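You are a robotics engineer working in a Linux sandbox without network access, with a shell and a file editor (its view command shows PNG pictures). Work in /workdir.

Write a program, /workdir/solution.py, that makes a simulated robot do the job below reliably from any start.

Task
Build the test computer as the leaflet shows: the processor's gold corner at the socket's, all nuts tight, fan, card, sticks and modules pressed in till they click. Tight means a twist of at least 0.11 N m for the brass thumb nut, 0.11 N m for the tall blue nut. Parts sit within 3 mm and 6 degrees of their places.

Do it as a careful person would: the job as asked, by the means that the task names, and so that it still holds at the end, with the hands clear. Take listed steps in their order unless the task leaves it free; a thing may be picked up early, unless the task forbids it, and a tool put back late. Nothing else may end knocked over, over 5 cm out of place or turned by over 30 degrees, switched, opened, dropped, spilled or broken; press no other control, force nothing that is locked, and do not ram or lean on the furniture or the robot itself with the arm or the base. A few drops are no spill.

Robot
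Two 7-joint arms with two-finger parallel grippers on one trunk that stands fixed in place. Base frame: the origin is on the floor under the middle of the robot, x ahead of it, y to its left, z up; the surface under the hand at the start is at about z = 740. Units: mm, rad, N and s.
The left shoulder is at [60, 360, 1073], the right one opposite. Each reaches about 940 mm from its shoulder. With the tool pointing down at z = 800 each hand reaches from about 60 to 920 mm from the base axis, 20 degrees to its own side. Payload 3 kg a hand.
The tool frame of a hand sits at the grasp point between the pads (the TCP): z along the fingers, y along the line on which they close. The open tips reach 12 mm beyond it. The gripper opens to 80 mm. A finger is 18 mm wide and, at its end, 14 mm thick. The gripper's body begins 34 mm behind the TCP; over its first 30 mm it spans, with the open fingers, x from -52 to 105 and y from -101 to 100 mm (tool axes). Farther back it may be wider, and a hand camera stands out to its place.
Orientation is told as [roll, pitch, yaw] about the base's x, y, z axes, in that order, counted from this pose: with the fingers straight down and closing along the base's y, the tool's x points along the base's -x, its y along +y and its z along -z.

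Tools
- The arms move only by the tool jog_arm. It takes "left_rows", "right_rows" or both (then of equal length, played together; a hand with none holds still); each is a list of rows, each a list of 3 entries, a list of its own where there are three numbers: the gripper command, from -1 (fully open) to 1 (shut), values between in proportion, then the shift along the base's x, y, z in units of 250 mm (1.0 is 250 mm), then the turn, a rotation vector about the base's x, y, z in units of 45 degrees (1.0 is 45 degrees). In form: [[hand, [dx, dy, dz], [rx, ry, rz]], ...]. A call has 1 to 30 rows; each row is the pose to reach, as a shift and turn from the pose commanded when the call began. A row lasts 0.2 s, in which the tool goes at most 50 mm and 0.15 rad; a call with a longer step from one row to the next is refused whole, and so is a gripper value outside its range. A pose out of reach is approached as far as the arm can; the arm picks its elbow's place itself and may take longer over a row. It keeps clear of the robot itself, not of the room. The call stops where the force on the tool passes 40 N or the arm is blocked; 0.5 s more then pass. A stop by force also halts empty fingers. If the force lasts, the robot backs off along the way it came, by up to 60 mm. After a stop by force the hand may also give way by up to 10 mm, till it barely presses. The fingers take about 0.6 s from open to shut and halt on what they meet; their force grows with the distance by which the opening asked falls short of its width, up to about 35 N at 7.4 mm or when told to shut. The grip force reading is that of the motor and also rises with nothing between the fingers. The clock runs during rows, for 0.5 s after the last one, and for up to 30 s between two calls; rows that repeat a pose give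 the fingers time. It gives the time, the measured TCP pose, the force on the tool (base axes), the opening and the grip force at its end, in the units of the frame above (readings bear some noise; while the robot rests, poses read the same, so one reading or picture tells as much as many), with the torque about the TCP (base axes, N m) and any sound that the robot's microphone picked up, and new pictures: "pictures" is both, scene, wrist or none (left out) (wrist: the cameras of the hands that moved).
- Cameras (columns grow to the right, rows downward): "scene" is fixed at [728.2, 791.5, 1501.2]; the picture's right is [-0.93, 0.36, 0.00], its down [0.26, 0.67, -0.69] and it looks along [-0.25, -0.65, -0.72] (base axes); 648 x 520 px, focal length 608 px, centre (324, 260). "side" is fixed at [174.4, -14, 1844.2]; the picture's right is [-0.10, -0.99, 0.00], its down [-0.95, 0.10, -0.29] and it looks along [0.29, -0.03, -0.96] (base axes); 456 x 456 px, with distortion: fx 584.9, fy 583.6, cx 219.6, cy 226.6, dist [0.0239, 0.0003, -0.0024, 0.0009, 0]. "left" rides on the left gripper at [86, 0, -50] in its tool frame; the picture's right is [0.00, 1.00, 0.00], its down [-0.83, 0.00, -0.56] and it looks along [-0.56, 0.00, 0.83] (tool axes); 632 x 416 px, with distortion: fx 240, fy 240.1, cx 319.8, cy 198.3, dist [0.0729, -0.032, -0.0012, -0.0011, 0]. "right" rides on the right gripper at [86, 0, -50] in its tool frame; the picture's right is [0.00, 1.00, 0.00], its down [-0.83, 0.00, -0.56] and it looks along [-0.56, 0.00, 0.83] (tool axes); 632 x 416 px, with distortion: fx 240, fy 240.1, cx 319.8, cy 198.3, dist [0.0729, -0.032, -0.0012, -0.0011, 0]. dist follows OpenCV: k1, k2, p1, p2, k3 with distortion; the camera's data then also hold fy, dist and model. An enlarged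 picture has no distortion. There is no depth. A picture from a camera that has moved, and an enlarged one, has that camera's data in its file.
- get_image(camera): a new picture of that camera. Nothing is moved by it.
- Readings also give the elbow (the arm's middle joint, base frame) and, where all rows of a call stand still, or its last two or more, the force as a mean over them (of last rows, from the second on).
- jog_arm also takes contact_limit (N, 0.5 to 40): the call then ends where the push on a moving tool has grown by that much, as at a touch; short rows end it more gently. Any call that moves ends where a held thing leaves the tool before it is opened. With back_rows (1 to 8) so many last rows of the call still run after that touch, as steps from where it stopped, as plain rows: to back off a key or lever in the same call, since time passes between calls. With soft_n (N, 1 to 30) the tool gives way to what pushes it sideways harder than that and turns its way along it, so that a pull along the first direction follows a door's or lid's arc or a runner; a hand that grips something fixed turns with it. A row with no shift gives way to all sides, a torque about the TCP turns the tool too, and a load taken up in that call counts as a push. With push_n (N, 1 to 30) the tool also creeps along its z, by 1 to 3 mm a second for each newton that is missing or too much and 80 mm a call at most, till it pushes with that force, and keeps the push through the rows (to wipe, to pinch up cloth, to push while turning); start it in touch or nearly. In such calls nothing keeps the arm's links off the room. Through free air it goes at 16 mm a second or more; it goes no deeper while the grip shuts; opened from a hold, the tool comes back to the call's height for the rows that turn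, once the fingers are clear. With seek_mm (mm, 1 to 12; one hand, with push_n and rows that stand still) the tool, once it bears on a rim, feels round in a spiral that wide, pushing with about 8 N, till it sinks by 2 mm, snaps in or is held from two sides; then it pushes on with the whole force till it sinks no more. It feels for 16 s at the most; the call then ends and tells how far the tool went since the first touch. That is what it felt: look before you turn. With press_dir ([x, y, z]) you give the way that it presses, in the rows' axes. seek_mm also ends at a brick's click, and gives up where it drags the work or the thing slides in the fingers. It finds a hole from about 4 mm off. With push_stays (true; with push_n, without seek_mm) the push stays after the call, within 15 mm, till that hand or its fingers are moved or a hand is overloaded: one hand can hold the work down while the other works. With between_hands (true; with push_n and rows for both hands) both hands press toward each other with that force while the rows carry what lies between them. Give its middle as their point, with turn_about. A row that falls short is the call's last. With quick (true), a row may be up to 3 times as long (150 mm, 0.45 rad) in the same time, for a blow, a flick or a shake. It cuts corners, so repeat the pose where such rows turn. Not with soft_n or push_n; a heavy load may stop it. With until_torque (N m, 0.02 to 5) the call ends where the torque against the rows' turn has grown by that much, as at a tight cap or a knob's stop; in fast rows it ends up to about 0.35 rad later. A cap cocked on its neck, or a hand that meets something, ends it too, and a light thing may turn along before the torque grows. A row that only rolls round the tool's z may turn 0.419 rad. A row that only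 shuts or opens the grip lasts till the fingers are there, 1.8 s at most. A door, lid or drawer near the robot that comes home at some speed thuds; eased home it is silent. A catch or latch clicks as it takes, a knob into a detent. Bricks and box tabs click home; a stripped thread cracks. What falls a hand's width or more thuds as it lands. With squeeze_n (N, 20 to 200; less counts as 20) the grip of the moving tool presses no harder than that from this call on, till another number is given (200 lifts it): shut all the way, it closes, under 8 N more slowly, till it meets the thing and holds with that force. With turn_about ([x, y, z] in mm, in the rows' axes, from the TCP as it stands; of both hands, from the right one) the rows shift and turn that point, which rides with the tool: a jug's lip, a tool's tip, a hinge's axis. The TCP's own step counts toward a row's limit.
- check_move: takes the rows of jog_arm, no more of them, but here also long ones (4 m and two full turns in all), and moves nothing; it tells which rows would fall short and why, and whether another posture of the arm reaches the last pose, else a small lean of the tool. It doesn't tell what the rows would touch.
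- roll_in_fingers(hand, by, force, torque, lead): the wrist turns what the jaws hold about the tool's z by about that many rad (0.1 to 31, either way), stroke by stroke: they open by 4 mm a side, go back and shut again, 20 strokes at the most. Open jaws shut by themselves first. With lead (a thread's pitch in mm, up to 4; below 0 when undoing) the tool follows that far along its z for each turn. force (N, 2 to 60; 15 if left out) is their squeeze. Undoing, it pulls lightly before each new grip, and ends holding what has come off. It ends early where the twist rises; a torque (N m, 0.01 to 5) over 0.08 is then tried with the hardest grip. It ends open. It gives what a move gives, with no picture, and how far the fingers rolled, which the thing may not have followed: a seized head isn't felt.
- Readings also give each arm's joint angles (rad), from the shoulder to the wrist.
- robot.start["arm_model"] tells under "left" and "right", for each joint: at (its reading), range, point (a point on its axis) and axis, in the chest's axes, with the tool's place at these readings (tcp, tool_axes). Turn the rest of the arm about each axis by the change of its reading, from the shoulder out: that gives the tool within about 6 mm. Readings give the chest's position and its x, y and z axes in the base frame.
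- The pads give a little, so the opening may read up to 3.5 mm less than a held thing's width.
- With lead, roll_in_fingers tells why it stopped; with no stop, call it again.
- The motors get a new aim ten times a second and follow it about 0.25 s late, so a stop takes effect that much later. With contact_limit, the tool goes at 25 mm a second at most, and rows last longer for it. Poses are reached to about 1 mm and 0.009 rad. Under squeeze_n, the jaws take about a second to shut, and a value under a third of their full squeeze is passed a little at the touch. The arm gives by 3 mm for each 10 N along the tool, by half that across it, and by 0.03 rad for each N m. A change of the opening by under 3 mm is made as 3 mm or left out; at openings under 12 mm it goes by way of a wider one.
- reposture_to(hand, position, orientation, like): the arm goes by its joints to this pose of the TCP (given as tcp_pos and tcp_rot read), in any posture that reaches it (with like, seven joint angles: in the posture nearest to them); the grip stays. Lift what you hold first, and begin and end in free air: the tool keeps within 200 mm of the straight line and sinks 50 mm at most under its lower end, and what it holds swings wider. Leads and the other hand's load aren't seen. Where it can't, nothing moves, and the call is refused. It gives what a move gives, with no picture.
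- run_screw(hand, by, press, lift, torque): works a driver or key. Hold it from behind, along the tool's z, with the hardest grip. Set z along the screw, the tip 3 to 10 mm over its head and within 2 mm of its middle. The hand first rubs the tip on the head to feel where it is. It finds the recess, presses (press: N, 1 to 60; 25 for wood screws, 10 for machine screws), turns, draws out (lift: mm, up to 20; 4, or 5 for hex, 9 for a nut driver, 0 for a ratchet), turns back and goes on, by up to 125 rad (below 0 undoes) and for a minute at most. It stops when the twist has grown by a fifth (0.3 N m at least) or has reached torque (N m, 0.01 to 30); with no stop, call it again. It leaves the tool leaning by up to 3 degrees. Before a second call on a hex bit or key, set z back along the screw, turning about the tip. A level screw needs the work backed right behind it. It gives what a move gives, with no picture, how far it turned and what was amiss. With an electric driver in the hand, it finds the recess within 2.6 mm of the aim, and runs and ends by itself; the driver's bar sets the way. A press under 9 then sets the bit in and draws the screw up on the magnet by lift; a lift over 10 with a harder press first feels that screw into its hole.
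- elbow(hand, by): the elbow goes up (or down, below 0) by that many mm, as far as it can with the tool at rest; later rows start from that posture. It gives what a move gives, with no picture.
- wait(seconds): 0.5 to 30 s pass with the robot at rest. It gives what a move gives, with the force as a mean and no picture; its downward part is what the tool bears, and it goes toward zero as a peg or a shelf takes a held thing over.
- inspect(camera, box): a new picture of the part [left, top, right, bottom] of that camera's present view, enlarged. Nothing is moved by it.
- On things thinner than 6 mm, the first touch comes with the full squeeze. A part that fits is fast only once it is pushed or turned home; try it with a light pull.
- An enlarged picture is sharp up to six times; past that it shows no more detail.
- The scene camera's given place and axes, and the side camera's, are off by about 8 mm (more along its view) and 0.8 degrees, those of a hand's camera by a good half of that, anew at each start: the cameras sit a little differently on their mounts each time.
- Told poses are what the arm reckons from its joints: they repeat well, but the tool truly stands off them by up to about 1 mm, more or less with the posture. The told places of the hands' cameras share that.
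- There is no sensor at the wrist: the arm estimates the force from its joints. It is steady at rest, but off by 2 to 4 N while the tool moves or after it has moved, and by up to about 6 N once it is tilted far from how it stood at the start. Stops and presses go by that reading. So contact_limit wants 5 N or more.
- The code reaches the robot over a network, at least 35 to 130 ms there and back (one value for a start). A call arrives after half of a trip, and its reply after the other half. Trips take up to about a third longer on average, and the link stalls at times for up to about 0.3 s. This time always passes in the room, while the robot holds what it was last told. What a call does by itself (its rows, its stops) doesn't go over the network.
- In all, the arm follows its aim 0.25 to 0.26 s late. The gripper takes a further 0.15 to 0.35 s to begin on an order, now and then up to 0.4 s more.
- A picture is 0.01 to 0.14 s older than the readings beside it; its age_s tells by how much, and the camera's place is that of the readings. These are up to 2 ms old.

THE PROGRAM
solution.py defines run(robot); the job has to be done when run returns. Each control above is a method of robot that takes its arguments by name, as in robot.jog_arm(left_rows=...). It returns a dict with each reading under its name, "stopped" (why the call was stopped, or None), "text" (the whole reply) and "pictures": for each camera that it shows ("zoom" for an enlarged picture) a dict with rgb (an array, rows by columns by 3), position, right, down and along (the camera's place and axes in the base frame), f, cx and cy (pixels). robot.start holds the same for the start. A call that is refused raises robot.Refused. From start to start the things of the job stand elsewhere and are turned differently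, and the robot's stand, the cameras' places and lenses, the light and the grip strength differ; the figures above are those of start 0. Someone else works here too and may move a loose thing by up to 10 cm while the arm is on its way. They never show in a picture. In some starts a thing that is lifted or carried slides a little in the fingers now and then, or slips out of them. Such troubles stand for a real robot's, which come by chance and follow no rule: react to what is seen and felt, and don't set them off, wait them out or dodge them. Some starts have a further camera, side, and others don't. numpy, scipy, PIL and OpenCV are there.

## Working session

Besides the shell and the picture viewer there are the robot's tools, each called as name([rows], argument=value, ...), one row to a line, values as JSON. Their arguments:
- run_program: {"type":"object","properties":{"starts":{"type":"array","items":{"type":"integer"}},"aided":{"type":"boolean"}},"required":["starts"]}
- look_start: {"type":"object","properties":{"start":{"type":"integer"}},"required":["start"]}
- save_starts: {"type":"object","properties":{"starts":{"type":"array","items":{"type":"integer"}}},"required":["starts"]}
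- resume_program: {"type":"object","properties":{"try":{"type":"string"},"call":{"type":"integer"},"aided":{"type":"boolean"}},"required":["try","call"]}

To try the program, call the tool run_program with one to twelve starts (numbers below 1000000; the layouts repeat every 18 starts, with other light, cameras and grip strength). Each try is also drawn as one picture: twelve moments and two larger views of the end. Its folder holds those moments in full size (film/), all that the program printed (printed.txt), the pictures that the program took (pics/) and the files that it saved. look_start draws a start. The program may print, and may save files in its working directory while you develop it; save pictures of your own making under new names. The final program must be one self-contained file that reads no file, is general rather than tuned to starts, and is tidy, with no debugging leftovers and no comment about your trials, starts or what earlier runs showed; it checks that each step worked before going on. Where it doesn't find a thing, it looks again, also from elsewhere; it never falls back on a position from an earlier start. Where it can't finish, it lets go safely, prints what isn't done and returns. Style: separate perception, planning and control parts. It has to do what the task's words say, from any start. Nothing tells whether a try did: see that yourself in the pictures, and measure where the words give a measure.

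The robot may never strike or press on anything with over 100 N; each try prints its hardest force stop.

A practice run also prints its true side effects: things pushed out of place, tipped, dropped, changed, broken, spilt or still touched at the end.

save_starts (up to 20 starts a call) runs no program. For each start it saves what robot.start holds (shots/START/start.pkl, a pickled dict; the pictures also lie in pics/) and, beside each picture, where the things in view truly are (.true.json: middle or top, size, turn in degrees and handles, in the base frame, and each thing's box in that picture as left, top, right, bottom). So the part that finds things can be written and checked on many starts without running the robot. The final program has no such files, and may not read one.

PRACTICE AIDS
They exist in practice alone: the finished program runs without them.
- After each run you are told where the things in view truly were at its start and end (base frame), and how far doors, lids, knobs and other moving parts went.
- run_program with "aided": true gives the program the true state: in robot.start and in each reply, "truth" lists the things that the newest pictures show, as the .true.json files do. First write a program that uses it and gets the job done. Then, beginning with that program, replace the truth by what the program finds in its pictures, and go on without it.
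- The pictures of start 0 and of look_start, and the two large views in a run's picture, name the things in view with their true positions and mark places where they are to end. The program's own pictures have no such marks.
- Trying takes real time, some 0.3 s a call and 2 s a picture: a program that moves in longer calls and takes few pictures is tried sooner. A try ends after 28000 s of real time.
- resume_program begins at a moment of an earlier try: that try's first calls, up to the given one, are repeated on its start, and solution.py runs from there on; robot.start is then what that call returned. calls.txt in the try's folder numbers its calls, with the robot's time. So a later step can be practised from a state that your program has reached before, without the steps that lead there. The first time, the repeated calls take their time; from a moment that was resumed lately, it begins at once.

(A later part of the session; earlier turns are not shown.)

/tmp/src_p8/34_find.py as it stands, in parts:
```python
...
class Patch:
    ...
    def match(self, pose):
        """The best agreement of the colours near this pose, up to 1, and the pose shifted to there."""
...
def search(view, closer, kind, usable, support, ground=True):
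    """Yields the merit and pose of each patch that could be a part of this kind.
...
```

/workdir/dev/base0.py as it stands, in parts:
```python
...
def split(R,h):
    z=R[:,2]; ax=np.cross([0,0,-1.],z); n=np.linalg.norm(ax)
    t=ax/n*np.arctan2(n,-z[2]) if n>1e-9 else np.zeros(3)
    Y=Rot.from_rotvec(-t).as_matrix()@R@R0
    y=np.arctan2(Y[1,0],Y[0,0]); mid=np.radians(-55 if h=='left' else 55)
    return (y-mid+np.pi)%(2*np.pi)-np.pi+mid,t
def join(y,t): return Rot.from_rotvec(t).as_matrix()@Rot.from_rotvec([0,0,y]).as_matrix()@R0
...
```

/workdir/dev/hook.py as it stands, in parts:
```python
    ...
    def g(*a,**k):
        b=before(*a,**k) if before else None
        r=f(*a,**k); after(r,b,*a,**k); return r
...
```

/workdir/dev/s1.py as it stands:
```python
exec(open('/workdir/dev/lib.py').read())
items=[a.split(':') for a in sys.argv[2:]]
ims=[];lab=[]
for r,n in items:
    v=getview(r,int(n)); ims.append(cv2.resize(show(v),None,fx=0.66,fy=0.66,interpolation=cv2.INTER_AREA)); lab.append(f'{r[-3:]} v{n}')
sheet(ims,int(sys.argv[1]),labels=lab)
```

```bash
cd /workdir && for s in 252 263; do echo "--- $s"; awk '/== network card/{p=1} /== red module/{p=0} p' runs/047_start$s/log.txt | cut -c1-210 | tail -32; done
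```

```text
--- 252
[1206] == network card 1 sim 2048 real 3300 cpu 268
[1206] TRANSFER network card right 2.1 (677,-154,795 y0 p0) -> (625,107,840 y0 p0) PLACE [ 0. 0. 50.]
[1207] r  7r g38  > 676.8 -153.9 859.9 | 0.0 0.2 0.2 | F 0 0 1 T 0.02 -0.10 0.07 w 37.1 E -209 1280 stops so far: 1, the hardest at 40 N
[1209] again v292 network card True 0.58 d [-1.5 0.2 0. ] [ 0. 0. -0.]
[1210] r  3r g22  > 675.4 -153.0 820.8 | 0.0 0.1 0.2 | F 1 -0 -1 T 0.34 -0.01 0.09 w 22.0 E -200 1260 stops so far: 1, the hardest at 40 N
[1211] r  8r g22 contact=10 > 675.9 -153.5 795.0 | 0.0 0.1 0.2 | F -0 1 1 T 0.32 -0.35 0.02 w 22.0 E -196 1246 stops so far: 1, the hardest at 40 N
[1212] r  3r g0  > 675.8 -150.9 795.0 | 0.4 0.1 0.1 | F 2 4 2 T 0.62 -0.19 -0.21 w 13.7 E -197 1246 stops so far: 1, the hardest at 40 N
[1213] r  1r g0  > 675.6 -150.7 794.9 | 0.2 0.1 0.0 | F 1 0 2 T 0.38 -0.12 -0.09 w 13.7 E -196 1246 stops so far: 1, the hardest at 40 N
[1215] sight v293 network card 0.7 [-0.5 0.1 0.6 -0.7 -0.2 0. ]
[1216] r  4r g0  > 675.4 -151.3 811.0 | 0.1 0.1 0.1 | F 1 1 -1 T 0.27 -0.11 0.18 w 13.7 E -199 1255 stops so far: 1, the hardest at 40 N
[1217] r  13r g0  > 624.9 107.5 878.0 | 0.2 0.1 0.0 | F -0 -1 0 T 0.25 -0.26 0.02 w 13.7 E -134 1225 stops so far: 1, the hardest at 40 N
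[1219] sight v294 network card 0.71 [ 0.2 -0. -0.2 0.1 -1.2 0.1]
[1221] build v296 True 0.85 [624.94 33.84 784.07 -0.11 0.01 0.13] d [0.58 0.5 ]
[1222] r  3r g0  > 625.0 108.3 851.2 | 0.2 0.1 0.1 | F 2 0 -0 T 0.05 0.01 0.09 w 13.7 E -129 1213 stops so far: 1, the hardest at 40 N
[1223] r  6r g0 contact=6 > 624.9 108.2 841.1 | -0.3 0.0 0.1 | F 1 1 -0 T -0.08 -0.11 0.39 w 13.7 E -127 1207 stops so far: 1, the hardest at 40 N | row 6: TOUCH
[1223] height network card 3.8 xy [-0.1 0.1]
[1224] r  2r g0 push_n=30 seek_mm=3 > 623.1 104.2 838.5 | 3.7 -2.1 -0.1 | F -2 1 -2 T 0.15 -0.41 0.16 w 13.7 E -134 1222 the right went: [-1.6, -4.1, -2.7] | stops so far: 1, the hardest at 40 N | row 2: SANK/H
[1224] height network card 1.3 xy [-0. -0.5]
[1225] r  3r g22  > 624.0 104.7 838.3 | 3.7 -2.1 -0.1 | F -1 1 -1 T 0.03 -0.26 0.14 w 21.6 E -134 1221 stops so far: 1, the hardest at 40 N
[1226] r  7r g22  > 623.4 104.3 903.4 | 3.7 -2.1 -0.1 | F 1 0 1 T -0.02 -0.24 0.10 w 21.6 E -148 1251 stops so far: 1, the hardest at 40 N
[1228] seated v297 network card 0.64 [-0.1 -1.9 -1.4 1.9 0.1 -1.4]
[1228] == network card 1 sim 2084 real 3383 cpu 269
[1229] r  13r g0  > 625.6 108.2 906.2 | 0.0 0.4 90.0 | F 0 0 -1 T 0.13 -0.23 0.04 w 0.0 E -168 1245 stops so far: 1, the hardest at 40 N
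[1232] build v299 True 0.73 [625.05 33.02 784.07 -0.11 0.01 -0.05] d [ 0.11 -0.82]
[1233] r  3r g0  > 626.1 107.2 875.2 | 0.0 0.4 89.8 | F 1 1 1 T 0.05 -0.11 0.03 w 0.0 E -164 1233 stops so far: 1, the hardest at 40 N
[1234] r  6r g0 contact=6 > 625.9 107.9 864.4 | 0.0 0.4 89.8 | F 0 -0 0 T 0.13 -0.23 -0.01 w 0.0 E -159 1227 stops so far: 1, the hardest at 40 N | row 6: TOUCH
[1235] r  8r g0 push_n=30 > 627.3 107.4 860.9 | -1.0 -0.2 89.8 | F 3 1 30 T -0.02 -0.27 0.10 w 0.0 E -160 1228 heard: snap | stops so far: 1, the hardest at 40 N
[1236] r  5r g0  > 625.5 106.8 864.8 | 0.0 0.4 89.8 | F 1 2 -1 T -0.09 0.11 0.09 w 0.0 E -161 1228 stops so far: 1, the hardest at 40 N
[1237] r  6r g40  > 625.1 106.3 929.5 | 0.0 0.4 89.8 | F 0 1 -0 T 0.09 -0.06 0.09 w 40.0 E -172 1254 stops so far: 1, the hardest at 40 N
[1239] seated v300 network card 0.63 [ 1.5 0.7 -5.5 1.2 -1.8 -0.4]
--- 263
[912] build v231 True 0.84 [575.15 28.94 782.88 0.02 0.1 -1.21] d [-0.1 -0.15]
[913] r  3r g0  > 576.4 103.1 850.1 | -0.2 0.1 -1.1 | F 1 -0 0 T 0.00 0.04 0.06 w 13.7 E -190 1258 
[914] r  6r g0 contact=6 > 576.7 103.2 841.4 | -0.2 0.1 -1.1 | F 1 -0 0 T -0.16 0.14 0.09 w 13.7 E -188 1254 row 6: TOUCH
[914] height network card 4.9 xy [0.1 0.1]
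[915] r  2r g0 push_n=30 seek_mm=3 > 575.6 99.7 838.3 | 3.6 -1.2 -1.3 | F 0 -1 -2 T 0.08 0.31 -0.07 w 13.7 E -195 1261 the right went: [-1.0, -3.5, -3.1] | row 2: SANK/HELD
[915] height network card 1.9 xy [ 0.3 -0.1]
[916] r  3r g22  > 575.7 99.5 839.2 | 3.6 -1.2 -1.3 | F 1 -1 -1 T -0.02 0.30 0.11 w 21.4 E -196 1261 
[917] r  6r g22  > 576.0 99.6 904.0 | 3.6 -1.2 -1.3 | F 0 -0 -2 T -0.11 0.22 0.04 w 21.4 E -210 1289 
[919] seated v232 network card 0.66 [ 0.3 -3. 0. 0.7 -0.3 -0.4]
[921] build v234 True 0.81 [574.98 29.2 782.88 0.02 0.1 -1.2 ] d [-0.17 0.26]
[922] seated v235 network card 0.66 [ 0.5 -3.2 -0. 0.6 -0.3 -0.5]
[922] TROUBLE the network card is not in its place
[922] == network card 1 sim 1553 real 2665 cpu 135
[923] r  13r g22  > 620.6 -359.1 1040.4 | 0.1 0.3 0.1 | F 0 -1 -0 T -0.02 0.07 0.07 w 21.4 E -357 1382 
[924] l  10r g80  > 580.9 102.9 970.4 | -0.1 22.0 0.2 | F -3 1 1 T -0.28 -0.15 -0.13 w 80.0 E 277 1331 
[927] id v237 network card 0.46 [571.3 99.6 784.7] yaw -1 tilt 0
[928] == network card 1 sim 1562 real 2673 cpu 136
[929] l  12r g80  > 564.1 125.5 956.7 | 0.0 6.0 -74.8 | F -1 1 -1 T -0.15 -0.20 -0.04 w 80.0 E 301 1367 
[932] l  11r g80  > 544.8 100.1 955.9 | -0.1 6.0 0.3 | F 0 0 1 T -0.22 0.07 0.10 w 80.0 E 295 1367 
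[935] l  10r g80  > 619.4 480.2 1040.4 | -0.4 0.1 -0.3 | F -2 0 0 T 0.05 0.00 -0.06 w 80.0 E 376 1379 
[936] r  12r g80  > 564.8 73.2 956.9 | -0.2 6.1 74.8 | F -0 -1 -2 T 0.05 0.16 -0.03 w 80.0 E -230 1306 
[938] askew v241 network card 0.51 [577.5 103.9 787.6 4.4 -0.8 -1.2]
[938] resolve network card True flat [577. 101.5 818.6] tilt 4 true [([577.0, 102.0, 820.0], 4)]
[938] == network card 1 sim 1579 real 2693 cpu 147
[939] r  3r g0  > 577.4 102.2 906.1 | 0.0 0.1 88.9 | F 1 -2 -1 T 0.12 0.23 -0.04 w 0.0 E -222 1278 
[942] build v243 True 0.81 [575.63 28.5 782.87 0.02 0.1 -1.14] d [ 0.65 -0.7 ]
[943] r  3r g0  > 578.0 102.2 874.9 | 0.0 0.1 88.9 | F -1 -2 -0 T 0.16 0.16 0.14 w 0.0 E -217 1265 
[944] r  6r g0 contact=6 > 577.6 102.5 863.3 | 0.0 0.2 88.9 | F -0 0 -1 T -0.10 0.18 0.03 w 0.0 E -215 1260 row 6: TOUCH
[945] r  8r g0 push_n=30 > 578.4 102.4 860.3 | -0.8 -0.4 88.9 | F 2 -3 30 T 0.12 0.29 -0.04 w 0.0 E -215 1260 heard: snap
[946] r  5r g0  > 577.4 102.1 864.1 | 0.0 0.1 88.9 | F -0 0 -0 T -0.15 0.14 0.05 w 0.0 E -215 1261 
[947] r  6r g40  > 577.0 101.5 930.0 | 0.0 0.1 88.9 | F 2 -0 -1 T -0.02 0.35 0.08 w 40.2 E -226 1287 
[949] seated v244 network card 0.63 [ 0. -0.9 -3.2 1.2 -0.2 0. ]
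```

```bash
cd /workdir && cat > dev/seeks.py <<'E'
import sys,glob,re,numpy as np,collections
from scipy.spatial.transform import Rotation as R
D=collections.defaultdict(list)
for pat in sys.argv[1:]:
  for f in sorted(glob.glob(f'/workdir/runs/{pat}/log.txt')):
    prev=None;kind=None
    for l in open(f):
        m=re.search(r'== (\w+)',l)
        if m: kind=m.group(1)
        m=re.match(r'\[(\d+)\] (\w) +(\d+)r g(\d+) (.*?)> (\S+) (\S+) (\S+) \| (\S+) (\S+) (\S+) \| F (\S+) (\S+) (\S+)',l)
        if m:
            p=np.array(m.group(6,7,8),float); r=R.from_euler('xyz',np.array(m.group(9,10,11),float),degrees=True)
            if 'push_n=30 seek' in m.group(5):
                v=(r*prev[1].inv()).as_rotvec(degrees=True)
                D[kind].append((np.hypot(*v[:2]),abs(v[2]),np.hypot(*(p-prev[0])[:2]),'snap' in l,f.split('/')[-2][:3]+'/'+f.split('/')[-2][9:]+':'+m.group(1),float(m.group(14))))
            prev=p,r
for k,v in D.items():
    v.sort(reverse=True); print(k,len(v),'snaps',sum(x[3] for x in v),'median tilt',np.median([x[0] for x in v]).round(1))
    print('   ',' | '.join(f'{x[0]:.1f}/{x[1]:.1f} d{x[2]:.1f} {"S" if x[3] else "-"} F{x[5]:.0f} {x[4]}' for x in v[:8]))
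E
python3 dev/seeks.py '038*' '041*' '047*'; python3 dev/s1.py 3 047_start265:363 047_start265:364 047_start265:365 047_start265:366 047_start265:367 047_start265:362; grep -h "push_n=30 seek" runs/047_start263/log.txt | cut -c1-250
```

```text
fan 30 snaps 29 median tilt 0.4
    1.1/0.8 d0.4 S F-2 038/237:589 | 1.0/0.0 d1.4 S F1 041/247:601 | 0.9/0.0 d0.6 S F2 041/244:659 | 0.8/0.9 d0.2 S F-2 041/246:590 | 0.7/0.3 d0.6 S F3 038/229:581 | 0.7/0.1 d0.8 S F2 038/230:586 | 0.6/0.3 d0.5 S F0 038/238:576 | 0.6/0.1 d0.5 S F-0 041/242:797
network 35 snaps 19 median tilt 1.3
    4.5/0.1 d4.4 - F-2 047/252:1224 | 4.0/0.2 d3.7 - F-2 047/263:915 | 3.8/0.1 d2.7 S F1 038/227:698 | 3.4/0.1 d3.7 - F0 038/231:648 | 3.1/0.2 d3.5 - F-2 041/243:693 | 2.8/0.2 d2.8 - F-1 038/236:819 | 2.6/0.4 d2.8 - F-0 041/242:1012 | 2.2/0.2 d2.1 S F2 038/237:793
red 28 snaps 27 median tilt 1.1
    3.1/0.9 d2.6 S F2 041/244:765 | 2.8/1.8 d2.2 S F3 038/229:685 | 2.5/0.0 d2.6 S F2 041/242:1046 | 2.5/0.7 d2.2 - F-2 038/235:727 | 2.5/0.1 d5.9 S F5 041/248:645 | 2.2/0.9 d2.5 S F5 047/266:1229 | 1.7/0.0 d1.2 S F0 047/252:1256 | 1.7/0.3 d1.5 S F6 038/230:699
purple 24 snaps 24 median tilt 0.3
    2.7/0.1 d1.4 S F-2 041/244:786 | 1.3/0.6 d0.9 S F2 041/245:690 | 0.6/0.3 d1.0 S F2 038/228:819 | 0.6/0.1 d0.7 S F2 041/249:709 | 0.6/0.1 d0.8 S F2 047/253:1002 | 0.5/0.3 d0.9 S F1 041/250:730 | 0.5/0.1 d0.5 S F-1 038/231:701 | 0.5/0.1 d0.5 S F1 047/252:1277
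yellow 27 snaps 25 median tilt 1.3
    3.4/0.1 d1.4 S F3 047/264:1110 | 3.1/0.5 d2.3 S F-3 041/250:785 | 3.0/0.2 d2.0 S F0 038/233:848 | 2.9/0.2 d2.0 S F0 047/252:1312 | 2.7/0.0 d1.8 S F1 041/243:780 | 2.6/0.2 d1.5 - F-8 038/234:1001 | 2.2/0.4 d2.5 S F2 041/240:835 | 2.2/0.1 d1.6 S F1 038/230:762
[831] r  2r g0 push_n=30 seek_mm=3 > 576.0 10.4 836.7 | -0.3 -0.4 88.7 | F 0 -1 0 T -0.06 0.29 -0.18 w 49.1 E -256 1288 the right went: [0.2, -0.5, -1.2] | heard: snap | row 2: SANK/HELD
[915] r  2r g0 push_n=30 seek_mm=3 > 575.6 99.7 838.3 | 3.6 -1.2 -1.3 | F 0 -1 -2 T 0.08 0.31 -0.07 w 13.7 E -195 1261 the right went: [-1.0, -3.5, -3.1] | row 2: SANK/HELD
[966] r  2r g0 push_n=30 seek_mm=3 > 645.4 73.9 821.0 | 0.3 3.0 -1.4 | F 0 1 -2 T -0.30 0.40 0.12 w 17.9 E -197 1207 the right went: [-0.5, -0.1, -5.1] | heard: snap | row 2: SANK/HELD
[987] r  2r g0 push_n=30 seek_mm=3 > 506.0 60.5 830.3 | 0.0 -0.3 88.9 | F 0 -0 -0 T -0.13 0.29 0.21 w 7.4 E -243 1295 the right went: [-0.1, 0.0, -0.8] | heard: snap | row 2: SANK/HELD
[1029] l  2r g0 push_n=30 seek_mm=3 > 505.8 -12.9 822.4 | -0.3 1.1 -1.0 | F -2 -0 1 T -0.17 -0.11 0.03 w 49.5 E 236 1311 the left went: [1.3, 0.1, -5.3] | heard: snap | row 2: SANK/HELD
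```

View /workdir/v/a.png

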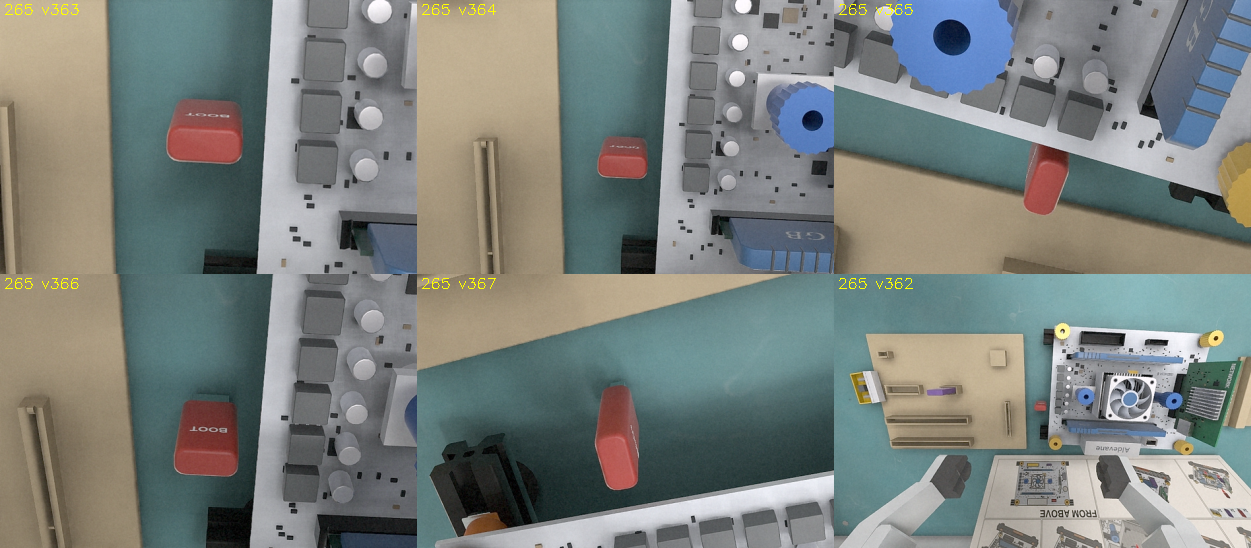

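```bash
cd /workdir && sed -n 1,376p src/44_plan.py
```

```text
# ---------------------------------------------------------------------------
# Planning: holds, transfers, routes and viewpoints
# ---------------------------------------------------------------------------

MOST_LEAN = 52.0
LOOK_BACK = 65.0
EASY = 24.0
DRAGS = 45.0, 90.0, 135.0
ELBOW_ROOM = 115.0
OFF_THE_EDGE = 220.0
HANDS_APART, FINGERS_APART = 14.0, 6.0
LAYING_TOOLS = np.array([turn(x=roll) @ tool_pose((0, 0, 0), 0, pitch) for roll in (0, -9, 9, -18, 18)
                         for pitch in range(-24, 49 - abs(roll), 4)])

Stance = namedtuple('Stance', 'cost side tool part', defaults=(None, None, None))
Transfer = namedtuple('Transfer', 'cost thing hold pick put place handover', defaults=(None,) * 6)
Handover = namedtuple('Handover', 'cost hold part', defaults=(None, None))
Sweep = namedtuple('Sweep', 'cost side hold first last', defaults=(None,) * 4)
Passage = namedtuple('Passage', 'stops posture onward', defaults=(None, ()))
NO_STANCE, NO_TRANSFER = Stance(np.inf), Transfer(np.inf)


def cheapest(options, default):
    return min(options, key=lambda option: option.cost, default=default)


def lean_of(tools):
    return np.degrees(np.arccos(np.clip(-tools[..., 2, 2], -1, 1)))


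def lean_cost(tools, most=MOST_LEAN):
    return np.where(lean_of(tools) <= most, (lean_of(tools) / 15) ** 2, np.inf)[()]


class Hold:
    """A way to hold a part: tool is the tool's pose in the part's axes."""

    def __init__(self, kind, pinch, tool, cost):
        self.kind, self.pinch, self.tool, self.cost = kind, pinch, tool, cost
        self.opening, self.release = (min(OPEN, pinch.width + play) for play in pinch.plays)

    @property
    def fingers(self):
        return finger_skin(self.pinch.width, max(self.opening, self.release))

    @functools.cache
    def clears(self, other):
        """Whether two hands can have this hold and another on one part."""
        return all(solid.distance(carry(inverse(other.tool) @ self.tool, points[::3])).min() > room
                   for points, solids, room in ((self.fingers, finger_solids(other.opening), FINGERS_APART),
                                                (body_skin(), HAND_BODY + finger_solids(other.opening), HANDS_APART))
                   for solid in solids)

    def fits(self):
        """Whether the hand keeps off the rest of the part."""
        skin = carry(inverse(self.tool), self.kind.skin)
        return (all(solid.distance(skin).min() > 4 for solid in HAND_BODY)
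                and all(solid.distance(skin).min() > 0 for solid in finger_solids(self.opening)))


@functools.cache
def holds_of(kind):
    holds = []
    for rank, pinch in enumerate(kind.pinches):
        offsets = [(0.0, short) for short in np.linspace(0, pinch.slack, 1 + int(np.ceil(pinch.slack / 1.5)))]
        offsets += [(aside, pinch.slack) for aside in (-5.5, -3, 3, 5.5) if pinch.slack > 7]
        for sign, pitch in itertools.product((1, -1), range(-180, 180, 4)):
            across = turn(x=90 * sign) if pinch.axis[2] else turn(z=heading(sign * pinch.axis) - 90)
            tool = shift(*pinch.spot) @ across @ tool_pose((0, 0, 0), 0, pitch)
            if pinch.pointing is None or angle_between(tool[:3, 2], pinch.pointing) < 7:
                holds += [Hold(kind, pinch, tool @ shift(aside, 0, -short),
                               min(rank, 1) + pinch.risk + 0.2 * short + 0.7 * abs(aside)) for aside, short in offsets]
    return holds, np.array([hold.tool for hold in holds]), np.array([hold.cost for hold in holds])


def holds_for(kind, *poses, most_lean=MOST_LEAN):
    """The holds that serve a part in all of these poses, with their costs, the best first."""
    holds, tools, costs = holds_of(kind)
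    costs = costs + sum(lean_cost(pose @ tools, most_lean) for pose in poses)
    return [(costs[index], holds[index]) for index in np.argsort(costs, kind='stable') if costs[index] < np.inf]


def alike(kind, pose):
    """The poses that a part could just as well be said to have."""
    if abs(pose[2, 2]) > 0.9:
        return [pose @ turn(z=yaw) for yaw in kind.turns]
    return [pose, pose @ shift(z=SPACER_HEIGHT) @ turn(x=180)] if kind is SPACER else [pose]


def rough_holds(thing):
    """Yields holds from above on a part as it lies, whichever way that is."""
    kind, to_part = thing.kind, inverse(thing.pose)
    square = heading(min(thing.pose[:3, :3].T, key=lambda axis: abs(axis[2])))
    for yaw, along in itertools.product(range(0, 180, 10), (0, -1, 1) + (-1.9, 1.9) * int(kind.radius > 50)):
        frame = shift(*thing.middle) @ turn(z=square + yaw)
        skin = carry(inverse(frame) @ thing.pose, kind.skin)
        x = along * max(5.0, 0.45 * skin[:, 0].max())
        between, *beside = (skin[np.abs(skin[:, 0] - x - aside) < 10] for aside in (0, -4, 4))
        low, high = between.min(0), between.max(0)
        flanks = [between[np.abs(between[:, 1] - y) < 1.5] for y in (low[1], high[1])]
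        offsets = np.max([flank.min(0) for flank in flanks], 0) - np.min([flank.max(0) for flank in flanks], 0)
        skew = np.maximum(offsets, 0) @ (1, 0, 0.6)
        wedge = np.ptp([np.ptp(strip[:, 1]) if len(strip) else 0 for strip in beside])
        enough = min(flank[:, 2].max() for flank in flanks) - 2.5
        shallowest = max(low[2] + 1, enough)
        risk = 2 * abs(along) + skew + 2.5 * wedge + 8 * (shallowest - enough)
        spot = frame @ shift(x, (low[1] + high[1]) / 2, shallowest + FINGER_TIP)
        pinch = Pinch((to_part @ spot)[:3, 3], round(high[1] - low[1]), (to_part @ frame)[:3, 1], 0, (8, 14))
        depths = (6, 4, 2, 0) if pinch.width < OPEN - 8 else ()
        for deeper, half, pitch in itertools.product(depths, (0, 180), range(-45, 46, 15)):
            tool = tool_pose((0, 0, 0), half, pitch)
            corner = min(carry(tool, [(-9, 0, FINGER_TIP), (9, 0, FINGER_TIP)]), key=lambda point: point[2])
            tool = shift(-corner[0] * min(1, abs(pitch) / 45), 0, -FINGER_TIP - deeper - corner[2]) @ tool
            cost = pinch.width / 10 + risk + (6 - deeper) * (0.4 + abs(pitch) / 15)
            yield Hold(kind, pinch, to_part @ spot @ tool, cost)


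def righting(hold):
    """The cost and the pose in which to lay down a held part: as nearly upright as may be, a keyed one flat."""
    kind, poses = hold.kind, LAYING_TOOLS @ inverse(hold.tool)
    ups = np.array([rest[2, :3] for rest in (kind.rests[1:] if kind in KEYED else kind.rests[:1])])
    agreement = poses[:, 2, :3] @ ups.T
    agreement = np.abs(agreement) if kind in KEYED else agreement
    costs = lean_cost(LAYING_TOOLS) + np.degrees(np.arccos(np.clip(agreement.max(1), -1, 1))) / 2.5
    return costs.min(), placed(poses[costs.argmin()], (0, 0, 0)) @ shift(*-kind.middle)


def backed(tool, distance):
    """The tool drawn up by a distance, along the faces of its pads."""
    return shift(*distance * unit(UP - tool[2, 1] * tool[:3, 1])) @ tool


def lookout(tool):
    """From where the hand's camera has a good view of what the tool is to reach."""
    return shift(z=LOOK_BACK) @ tool


class Setting:
    """The bench without the parts to be moved, and with any places filled: where could a hand stand?"""

    def __init__(self, planner, without, filled):
        self.planner, self.scene, self.arms = planner, planner.scene, planner.arms
        parts = [(thing.kind, thing.pose) for thing in self.scene.things if thing not in without]
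        parts += [(place.kind, self.scene.pose_of(place)) for place in filled]
        solids = [solid.moved(pose) for kind, pose in parts for solid in kind.bodies]
        self.relief = Relief(self.scene.corner, solids, planner.fixed.heights)
        self.stances = {}

    def tool_cost(self, side, tool, fingers, limit=np.inf):
        """What speaks against a pose, its lean apart; not worked out beyond the limit."""
        arm = self.arms[side]
        if not arm.may_reach(tool):
            return np.inf
        cost = (arm.twist(tool) / 110) ** 2 + (max(0.0, -arm.sign * tool[1, 3] - 60) / 70) ** 2
        cost += self.planner.shunning(side, tool)
        for term in (lambda: self.relief.crowding(tool, fingers), lambda: self.planner.strain(side, tool)):
            cost = cost + term() if cost < limit else np.inf
        return cost

    def stance(self, side, hold, poses):
        """The best way for a hand to have this hold on a part in one of these poses."""
        key = side, hold, poses[0].tobytes()
        if key not in self.stances:
            arm, best = self.arms[side], NO_STANCE
            for pose in sorted(poses, key=lambda pose: abs(arm.twist(pose @ hold.tool))):
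                tool = pose @ hold.tool
                cost = self.tool_cost(side, tool, hold.fingers, best.cost)
                if cost < best.cost and self.planner.strain(side, lookout(tool)) < np.inf:
                    best = Stance(cost, side, tool, pose)
            self.stances[key] = best
        return self.stances[key]

    def transfer(self, thing, start, goal, place=None, limit=np.inf):
        """The best way to take a part at one pose and to let it go at another."""
        starts, goals = alike(thing.kind, start), alike(thing.kind, goal)
        best = Transfer(limit)
        for (cost, hold), side in itertools.product(holds_for(thing.kind, start, goal), self.arms):
            cost += 0.5 * (side != self.planner.busy_side)
            if cost < best.cost and hold.fits:
                put = self.stance(side, hold, goals)
                pick = self.stance(side, hold, starts) if cost + put.cost < best.cost else NO_STANCE
                if cost + pick.cost + put.cost < best.cost:
                    best = Transfer(cost + pick.cost + put.cost, thing, hold, pick, put, place)
        return best if best.thing else NO_TRANSFER

    def sides_for(self, kind, pose, *others, limit=np.inf):
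        """The hands that could have a part in this pose, with a hold that would serve other poses too."""
        poses, holds = alike(kind, pose), holds_for(kind, pose, *others)
        return [side for side in self.arms if any(
            hold.fits and cost + self.stance(side, hold, poses).cost < limit for cost, hold in holds if cost < limit)]

    def gaps(self):
        """For each cell, the distance to the nearest that is not known to be bare bench."""
        bare = np.zeros(self.relief.heights.shape, np.uint8)
        bare[self.relief.cells(self.scene.spots[self.scene.seen])] = 1
        bare = cv2.dilate(bare, np.ones((17, 17), np.uint8)) & (self.relief.heights < TABLE + 0.5)
        return cv2.distanceTransform(bare, cv2.DIST_L2, 5)

    def board_rest_poses(self, board):
        """Yields the other poses that the mainboard could take on its rest, without covering a known part."""
        others = np.array([thing.middle for thing in self.scene.things if thing is not board])
        for x, y, yaw in itertools.product((-36, -18, 0, 18, 36), (-40, 0, 40), range(0, 360, 90)):
            pose = self.scene.tray @ ON_BOARD_REST @ shift(x, y) @ turn(z=yaw)
            differs = length((pose - board.pose)[:2, 3]) > 20 or abs(pose[:3, 0] @ board.pose[:3, 0]) < 0.8
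            if (differs and self.relief.headroom(carry(pose, BOARD.skin), 4) > -0.5
                    and BOARD.bodies[0].distance(carry(inverse(pose), others) * (1, 1, 0)).min() > 14):
                yield pose

    def free_poses(self, thing, wish, rests):
        """Yields poses on the bare bench that a part could take, the best first.

        wish gives a spot's cost; rests are the ways to lie there, each with a cost.
        What can roll is kept away from the bench's open front edge.
        """
        kind, spots = thing.kind, self.scene.spots[self.scene.seen]
        brinks = np.maximum(0.0, OFF_THE_EDGE + self.scene.tray[0, 3] + BENCH_X[0] - spots[:, 0]) / 25
        wishes = [wish(spot) for spot in spots] + brinks * kind.round
        options = [(4 + wish(pose[:3, 3]), pose) for pose in self.board_rest_poses(thing)] if kind is BOARD else []
        for change, rest in rests:
            for yaw in range(0, 360 // len(kind.turns) if abs(rest[2, 2]) > 0.999 else 360, 30):
                pose = turn(z=yaw) @ rest
                outline = carry(pose, kind.skin[::len(kind.skin) // 500 + 1])
                gaps = self.gaps[self.relief.cells(spots[:, None] + outline)].min(1)
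                options += [(change + max(0.0, 60 - gap) / 8 + cost, shift(*spot[:2], TABLE) @ pose)
                            for spot, gap, cost in zip(spots, gaps, wishes) if gap > 6]
        chosen = {}
        for _, pose in sorted(options, key=leading):
            near = chosen.setdefault(pose[:3, :3].tobytes(), [])
            if all(length(other - pose[:2, 3]) > 50 for other in near):
                near.append(pose[:2, 3])
                yield pose

    def laying(self, thing, side, hold):
        """Where a hand can lay down what it holds, if may be so that either hand can take it again."""
        def wish(spot):
            return length(spot - thing.middle) / 200 + sum(
                max(0.0, length(spot[:2] - arm.points[0, :2]) - 660) / 20 for arm in self.arms.values())

        kind, best = thing.kind, NO_STANCE
        rest = kind.resting(righting(hold)[1])
        rest = shift(z=max(0.0, 1 - carry(rest @ hold.tool, hold.fingers)[:, 2].min())) @ rest
        for rank, pose in enumerate(itertools.islice(self.free_poses(thing, wish, [(0, rest)]), 120)):
            stance = self.stance(side, hold, alike(kind, pose) if pose[2, 2] > 0.999 else [pose])
            cost = stance.cost + 0.05 * rank
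            if cost < best.cost:
                cost += (20, 4, 0)[len(self.sides_for(kind, self.scene.settled(kind, pose), limit=EASY / 2))]
            best = cheapest([best, stance._replace(cost=cost)], best)
        return best

    def salvage(self, thing):
        """A transfer that takes a part out of a cramped or askew pose by any hold, to a free spot."""
        overturned = thing.kind in SQUAT and thing.pose[2, 2] < -0.3
        options = [(hold.cost + lean_cost(thing.pose @ hold.tool), hold) for hold in rough_holds(thing)]
        options = [(cost if overturned else cost + righting(hold)[0], hold) for cost, hold in options
                   if self.relief.headroom(carry(thing.pose @ hold.tool, hold.fingers), 1) > 0.5]
        best, layings = NO_TRANSFER, 0
        for (cost, hold), side in itertools.product(sorted(options, key=leading), self.arms):
            pick = self.stance(side, hold, [thing.pose]) if cost + 3 < best.cost and layings < 6 else NO_STANCE
            if cost + pick.cost + 3 < best.cost and hold.fits:
                begun, layings = Transfer(cost + pick.cost, thing, hold, pick), layings + 1
                best = cheapest([best, self.turned_over(begun) if overturned else self.laid(begun, side, hold)], best)
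        return best

    def laid(self, transfer, side, hold):
        """A transfer that is begun, ended on a free spot by the hand with this hold."""
        put = self.laying(transfer.thing, side, hold)
        return transfer._replace(cost=transfer.cost + put.cost, put=put)

    def turned_over(self, transfer):
        """A transfer that is begun, ended by the other hand, which takes the part from its top."""
        giving, side = transfer.hold, transfer.pick.side
        holds = sorted(rough_holds(Thing(giving.kind, np.eye(4))), key=lambda hold: hold.cost + lean_cost(hold.tool))
        takings = itertools.islice((hold for hold in holds if hold.fits and giving.clears(hold)), 8)
        handover = min((self.meeting(side, giving, hold) for hold in takings),
                       key=lambda option: option.cost + option.hold.cost, default=None)
        if handover is None:
            return NO_TRANSFER
        passed = transfer._replace(cost=transfer.cost + handover.cost, handover=handover)
        return self.laid(passed, next(other for other in self.arms if other != side), handover.hold)

    def takings(self, kind, pose):
        """The costs, holds and stances with which either hand could have a part, leaning but little."""
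        found = {}
        for (cost, hold), side in itertools.product(holds_for(kind, pose, most_lean=33), self.arms):
            shallow = length(hold.tool[:3, 3] - hold.pinch.spot) > 0.7 * hold.pinch.slack
            key = side, hold.pinch, hold.tool[:3, :3].tobytes(), shallow
            if key not in found and hold.fits:
                stance = self.stance(side, hold, [pose])
                if stance.side:
                    found[key] = cost + stance.cost, hold, stance
        return list(found.values())

    def meeting(self, side, giving, taking):
        """The best pose in the air for a part that passes from the hand on this side to the other."""
        ways = np.array([giving.tool[:3, 2], taking.tool[:3, 2]])
        left, cameras = self.arms[side].sign * unit(ways[1] - ways[0]), giving.tool[:3, 0] + taking.tool[:3, 0]
        ahead = unit(np.cross(left, -ways.sum(0) if ways[0] @ ways[1] > -0.9 else cameras))
        level = np.eye(4)
        level[:3, :3] = ahead, left, np.cross(ahead, left)
        options, y = [], self.scene.tray[1, 3] + 330
        for x, yaw, roll in itertools.product((460, 560), (0, -25, 25), (0, -12, 12)):
            part = shift(x, y, TABLE + 240) @ turn(z=yaw) @ turn(x=roll) @ level @ shift(*-giving.kind.middle)
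            costs = [self.tool_cost(each, part @ hold.tool, hold.fingers)
                     for each in self.arms for hold in [giving if each == side else taking]]
            options.append(Handover(sum(costs) + (abs(yaw) + abs(roll)) / 20, taking, part))
        return cheapest(options, None)

    def passing(self, thing, start, goal, place):
        """A transfer in which one hand takes a part as it lies and the other one brings it to its goal."""
        pairs = itertools.product(self.takings(thing.kind, start), self.takings(thing.kind, goal))
        best = NO_TRANSFER
        for (cost, giving, pick), (more, taking, put) in sorted(pairs, key=lambda pair: pair[0][0] + pair[1][0]):
            across = -0.85 < giving.tool[:3, 2] @ taking.tool[:3, 2] < 0.5
            if cost + more + 6 < best.cost and pick.side != put.side and across and giving.clears(taking):
                handover = self.meeting(pick.side, giving, taking)
                if cost + more + handover.cost < best.cost:
                    best = Transfer(cost + more + handover.cost, thing, giving, pick, put, place, handover)
        return best

    def conveyance(self, thing, start, goal, place=None, limit=np.inf):
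        """The best transfer by one hand; a keyed part that has fallen over is rather stood up with both."""
        passing = self.passing(thing, start, goal, place) if thing.kind in KEYED and start[2, 2] < 0.9 else NO_TRANSFER
        return passing if passing.cost < limit else self.transfer(thing, start, goal, place, limit)

    def detour(self, thing, goal, wish, later=None):
        """A transfer to a free spot from which the part can go on to its goal, if it has one.

        later is the setting in which it will go on, where that is not this one.
        """
        kind, later = thing.kind, later or self
        takers = self.sides_for(kind, thing.pose)
        givers = takers if goal is None else later.sides_for(kind, goal, thing.pose) or later.sides_for(kind, goal)

        def cost_of(spot):
            return wish(spot) + sum(min(max(0.0, length(spot[:2] - self.arms[side].points[0, :2]) - 620) / 15
                                        for side in sides) for sides in (takers, givers))

        rests = [(0 if rest[2, 2] > 0.9 else 1 + angle_between(rest[2, :3], thing.pose[2, :3]) / 10, rest)
                 for rest in kind.rests if abs(rest[2, 2]) < 0.9 or kind not in KEYED]
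        found, tries = [], bool(takers and givers) * (60 if kind in KEYED else 600)
        for rank, pose in enumerate(itertools.islice(later.free_poses(thing, cost_of, rests), tries)):
            limit = cheapest(found, NO_TRANSFER).cost - 0.03 * rank
            second = Transfer(0.0) if goal is None else later.conveyance(thing, pose, goal, limit=limit)
            first = self.transfer(thing, thing.pose, pose, limit=limit - second.cost) if second.cost < limit else second
            if first.thing:
                found.append(first._replace(cost=first.cost + second.cost + 0.03 * rank))
            if found and 0.03 * rank > 0.1 * found[-1].cost:
                break
        return cheapest(found, NO_TRANSFER)

    def dragging(self, thing):
        """A transfer without a hold: shut fingers bear on a part and draw it to where there is more room."""
        skin, fingers = carry(thing.pose, thing.kind.skin), finger_skin(0.0)
        tops = Relief(self.scene.corner, moved(thing.kind.bodies, thing.pose))

        def hindrance(way):
            scraping = sum(self.relief.hemming(skin + gone * unit(way), 0) for gone in np.arange(length(way), 1, -15))
            hemming = sum(self.relief.hemming(skin + way, margin) for margin in (11, 30))
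            return 10 * scraping + hemming + length(way) / 90

        ways = [turn(z=yaw)[:3, 0] * drag for yaw in range(0, 360, 5) for drag in DRAGS]
        ways = sorted(((hindrance(way), way) for way in ways), key=leading)[:40]
        best = NO_TRANSFER
        for (cost, way), side, yaw, pitch in itertools.product(ways, self.arms, range(0, 360, 30), (0, 20)):
            tool = tool_pose(thing.middle + 60 * UP, yaw, pitch) @ shift(z=-FINGER_TIP)
            tool = shift(z=-tops.headroom(carry(tool, fingers), 0)) @ tool
            cost += lean_cost(tool)
            poses = [shift(*share * way) @ tool for share in np.linspace(0, 1, 4)]
            for pose in poses:
                cost += self.tool_cost(side, shift(z=2) @ pose, fingers) / 2 if cost < best.cost else np.inf
            if cost < best.cost:
                best = Transfer(cost, thing, None, Stance(0, side, poses[0]), Stance(0, side, poses[-1]))
        return best
```

```bash
cd /workdir && cat src/42_clear.py; sed -n '455,560p' src/44_plan.py; grep -n -A14 "^def state" dev/lib.py; ls runs/047_start265/states | tail -30 | head -8; ls runs/047_start263/states | tail -12
```

```text
# ---------------------------------------------------------------------------
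# Planning: room for the hand
# ---------------------------------------------------------------------------

# Sideways margins in mm, and what it costs to make do with each.
CROWDING = {11: 0.0, 7: 0.7, 4: 2.0, 2: 6.0, 1: 14.0}


@functools.cache
def body_skin():
    points = np.vstack([solid.skin(2.0 if solid.corners[:, 2].max() > -45 else 5.0) for solid in HAND_BODY])
    return points[(points[:, 2] > -46) | (np.arange(len(points)) % 4 == 0)]


@functools.cache
def finger_skin(*widths):
    return np.vstack([solid.skin(2.0) for width in widths for solid in finger_solids(width)])


class Relief:
    """The height of whatever stands on the bench, as a map with cells of 1 mm, and the corner of its walls."""

    def __init__(self, corner, solids, heights=np.full((740, 1400), TABLE, np.float32)):
        self.from_corner, self.origin = inverse(corner), corner[:2, 3] - (705, 40)
        self.heights = heights.copy()
        for solid in solids:
            self.add(solid)
        self.grown = [self.heights]

    def add(self, solid):
        low = np.clip(np.floor(solid.corners.min(0)[:2] - self.origin), 0, self.heights.shape).astype(int)
        high = np.clip(np.ceil(solid.corners.max(0)[:2] - self.origin) + 1, 0, self.heights.shape).astype(int)
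        x, y = np.arange(low[0], high[0])[:, None] + self.origin[0], np.arange(low[1], high[1]) + self.origin[1]
        top, bottom = np.inf, -np.inf
        for normal, level in zip(solid.normals, solid.levels):
            plane = (level - normal[0] * x - normal[1] * y) / (normal[2] or 1e-9)
            top, bottom = (np.minimum(top, plane), bottom) if normal[2] >= 0 else (top, np.maximum(bottom, plane))
        part = self.heights[low[0]:high[0], low[1]:high[1]]
        part[:] = np.where(top >= bottom, np.maximum(part, top), part)

    def cells(self, points):
        cells = np.clip(np.round(points[..., :2] - self.origin).astype(int), 0, np.array(self.heights.shape) - 1)
        return cells[..., 0], cells[..., 1]

    def under(self, points, margin):
        """The heights at these points, if all that stands there were wider by the margin."""
        while len(self.grown) <= margin:
            shape = cv2.MORPH_RECT if len(self.grown) % 5 in (1, 3) else cv2.MORPH_CROSS
            self.grown.append(cv2.dilate(self.grown[-1], cv2.getStructuringElement(shape, (3, 3))))
        return self.grown[margin][self.cells(points)]

    def headroom(self, points, margin):
        """How far the points could sink."""
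        return float((points[:, 2] - self.under(points, margin)).min())

    def hemming(self, points, margin):
        """How deep the points lie, on average, below what is within the margin of them."""
        depths = np.clip(self.under(points, margin) - points[:, 2], 0, 15)
        return float(depths.mean()) + max(0, margin - self.wall_room(points))

    def wall_room(self, points):
        local = carry(self.from_corner, points)
        return min(-local[:, 0].max(), local[:, 1].min())

    def sinking(self, tool, fingers, margin=1):
        """How far the hand could sink from a pose and still keep this margin."""
        room = self.headroom(carry(tool, fingers), margin) - 0.5
        if room < -20:
            return room
        body = carry(tool, body_skin())
        if self.wall_room(body) < 5 + margin:
            return -np.inf
        return min(room, self.headroom(body, margin + 1) - 0.4 * margin - 0.8)

    def crowding(self, tool, fingers):
        """What the lack of room about the hand costs; infinite where the hand would touch."""
        if self.sinking(tool, fingers) < 0:
            return np.inf
        return next(cost for margin, cost in CROWDING.items() if self.sinking(tool, fingers, margin) >= 0)


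            return Passage(stops)
        hub = min(self.scene.tray[0, 3] - 30, 600), -30 + 130 * arm.sign, 1010
        inward = [self.route(side, start, placed(pose, hub), points) for pose in (arm.levelled(start), start)]
        inward = min(inward, key=lambda stops: max(0.9, rate(joints, stops)[0]))
        onward = [self.route(side, placed(pose, hub), end, points) for pose in (arm.levelled(end), end)]
        postures = [arm.posture(onward[0][0]), rate(posture, onward[1][::-1])[1]]
        rates = [max(0.9, rate(*option)[0]) for option in zip(postures, onward)]
        if max(rate(joints, inward)[0], min(rates)) > max(1.0, roughness):
            return Passage(stops)
        return Passage(inward, postures[np.argmin(rates)], onward[np.argmin(rates)])


class Planner:
    """Chooses the next transfer, and remembers the poses that did not work out."""

    def __init__(self, scene, arms):
        self.scene, self.arms = scene, arms
        self.fixed = Relief(scene.corner, scene.fixtures)
        self.busy_side = 'right'
        self.shunned = []

    def setting(self, *without, filled=()):
        return Setting(self, without, filled)

    def elbow_cost(self, elbow_y):
        room = elbow_y - self.scene.tray[1, 3] - BENCH_Y[0]
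        return max(0.0, 170 - room) / 10 if room > ELBOW_ROOM else np.inf

    def strain(self, side, tool):
        cost, elbow_y = self.arms[side].strain(tool)
        return cost + self.elbow_cost(elbow_y)

    def roughness(self, side, joints, stops):
        """How badly the arm would fare on a move, where below 1 is well; and its joints at the end."""
        arm = self.arms[side]
        track = arm.follow(joints, stops)
        frames = [arm.forward(joints) for joints in track]
        spare = arm.spare(track).min(0)
        faults = [(0.45 - spare[[0, 1, 2, 4]].min()) / 0.1, (0.3 - spare.min()) / 0.12,
                  np.abs(np.diff(track, axis=0)).max() / 0.35, length((frames[-1][0] - stops[-1])[:3, 3]) / 3,
                  min(self.elbow_cost(min(frame[1][3, 1] for frame in frames)) / 4.5, 9.0)]
        return max(faults), track[-1]

    def shunning(self, side, tool):
        return 6.0 * sum(side == other.side and length((tool - other.tool)[:3, 3]) < 15
                         and np.abs(tool - other.tool)[:3, :3].max() < 0.3 for other in self.shunned)

    def goal(self, place):
        """The pose in which a part may be let go at the latest."""
        return shift(z=place.inside - 2) @ self.scene.pose_of(place)

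    def transfers(self, places):
        """Yields what could be done next for these places, the most direct first; not each is a transfer."""
        place = max(places, key=self.remoteness)
        if place is BOARD_PLACE:
            yield self.forestalling()
        for on_build in (True, False):
            things = [thing for thing in self.scene.loose(place.kind) if self.scene.on_build(thing) == on_build]
            yield self.delivery(place, things)
            for thing in sorted(things, key=lambda thing: not thing.fallen):
                yield from self.freeings(thing)

    def freeings(self, thing):
        """Yields what could be done about a part that cannot go to its place from where it lies."""
        setting = self.setting(thing)
        if thing.fallen:
            dragging = setting.dragging(thing)
            yield cheapest([setting.salvage(thing), dragging._replace(cost=dragging.cost + 40)], None)
        yield self.clearing(thing)
        if not thing.fallen and thing.kind not in KEYED + [BOARD]:
            yield setting.salvage(thing)

    def remoteness(self, place):
        return min(length(self.goal(place)[:3, 3] - arm.points[0]) for arm in self.arms.values())

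    def delivery(self, place, things):
        """The transfer of one of some parts to a place, or else one that leads up to it."""
        goal, best = self.goal(place), NO_TRANSFER
        settings = {thing: self.setting(thing) for thing in things}
        for thing, setting in settings.items():
            best = cheapest([best, setting.conveyance(thing, thing.pose, goal, place, best.cost)], best)
        for thing, setting in settings.items() if best.cost > 36 else ():
            relay = setting.detour(
                thing, goal, lambda spot: (length(spot - thing.middle) + length(spot - goal[:3, 3])) / 200)
            best = cheapest([best, relay._replace(cost=relay.cost + 14)], best)
        return best

    def forestalling(self):
        """A transfer that moves a part which the growing build would put out of reach."""
        for number, places in enumerate(STEPS):
            filled = [place for earlier in STEPS[:number] for place in earlier if not self.scene.at(place)]
            for thing in self.scene.loose(places[0].kind) if BOARD_PLACE in filled else ():
                later = self.setting(thing, *self.scene.of(BOARD), filled=filled)
                if not later.sides_for(thing.kind, thing.pose, limit=EASY):
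                    now = self.setting(thing)
                    transfer = now.detour(thing, self.goal(places[0]), lambda spot: length(spot - thing.middle) / 200,
                                          self.setting(thing, filled=filled))
                    if transfer.thing and transfer.pick.cost < EASY / 2:
                        return transfer
        return NO_TRANSFER

    def clearing(self, thing):
        """A transfer that takes a neighbour out of the way to a part."""
        others = [other for other in self.scene.loose() if other is not thing
                  and length(other.middle - thing.middle) < 125 + other.kind.radius]
        others.sort(key=lambda other: (not self.setting(thing, other).sides_for(thing.kind, thing.pose),
139:def state(run,call):
140-    folder=glob.glob(f'/workdir/runs/{run}')[0]; files=sorted(glob.glob(folder+'/states/*.pkl')); first=pickle.load(open(files[0],'rb'))
141-    d=pickle.load(open([f for f in files if int(f[-8:-4])<=call][-1],'rb')); sc=restore(d['scene'])
142-    for t in sc.things: t.pose=t.pose.copy(); t.pose[:3,:3]=Rotation.from_matrix(t.pose[:3,:3]).as_matrix()
143-    P=Planner(sc,{k:Arm(first['start'],k) for k in('left','right')}); P.busy_side=d['busy']; return sc,P
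144-def trs(t): return f'DRAG {t.pick.side} {t.cost:.1f} {tl(t.pick.tool)} -> {tl(t.put.tool)}' if t.thing and t.hold is None else f'{t.thing.kind.name} {t.pick.side} {t.cost:.1f} {tl(t.pick.tool)} c{t.pick.cost:.1f} -> {tl(t.put.tool)} c{t.put.cost:.1f} {"PLACE" if t.place else "ASIDE"}{" ROUGH"*t.hold.pinch.rough}{" HANDOVER"*bool(t.handover)} {t.hold.tool[:3,3].round(1)}' if t.thing else 'none'
1207.pkl
1212.pkl
1221.pkl
1222.pkl
1227.pkl
1236.pkl
1237.pkl
1242.pkl
0835.pkl
0855.pkl
0866.pkl
0886.pkl
0897.pkl
0922.pkl
0928.pkl
0938.pkl
0949.pkl
0970.pkl
0991.pkl
1000.pkl
```

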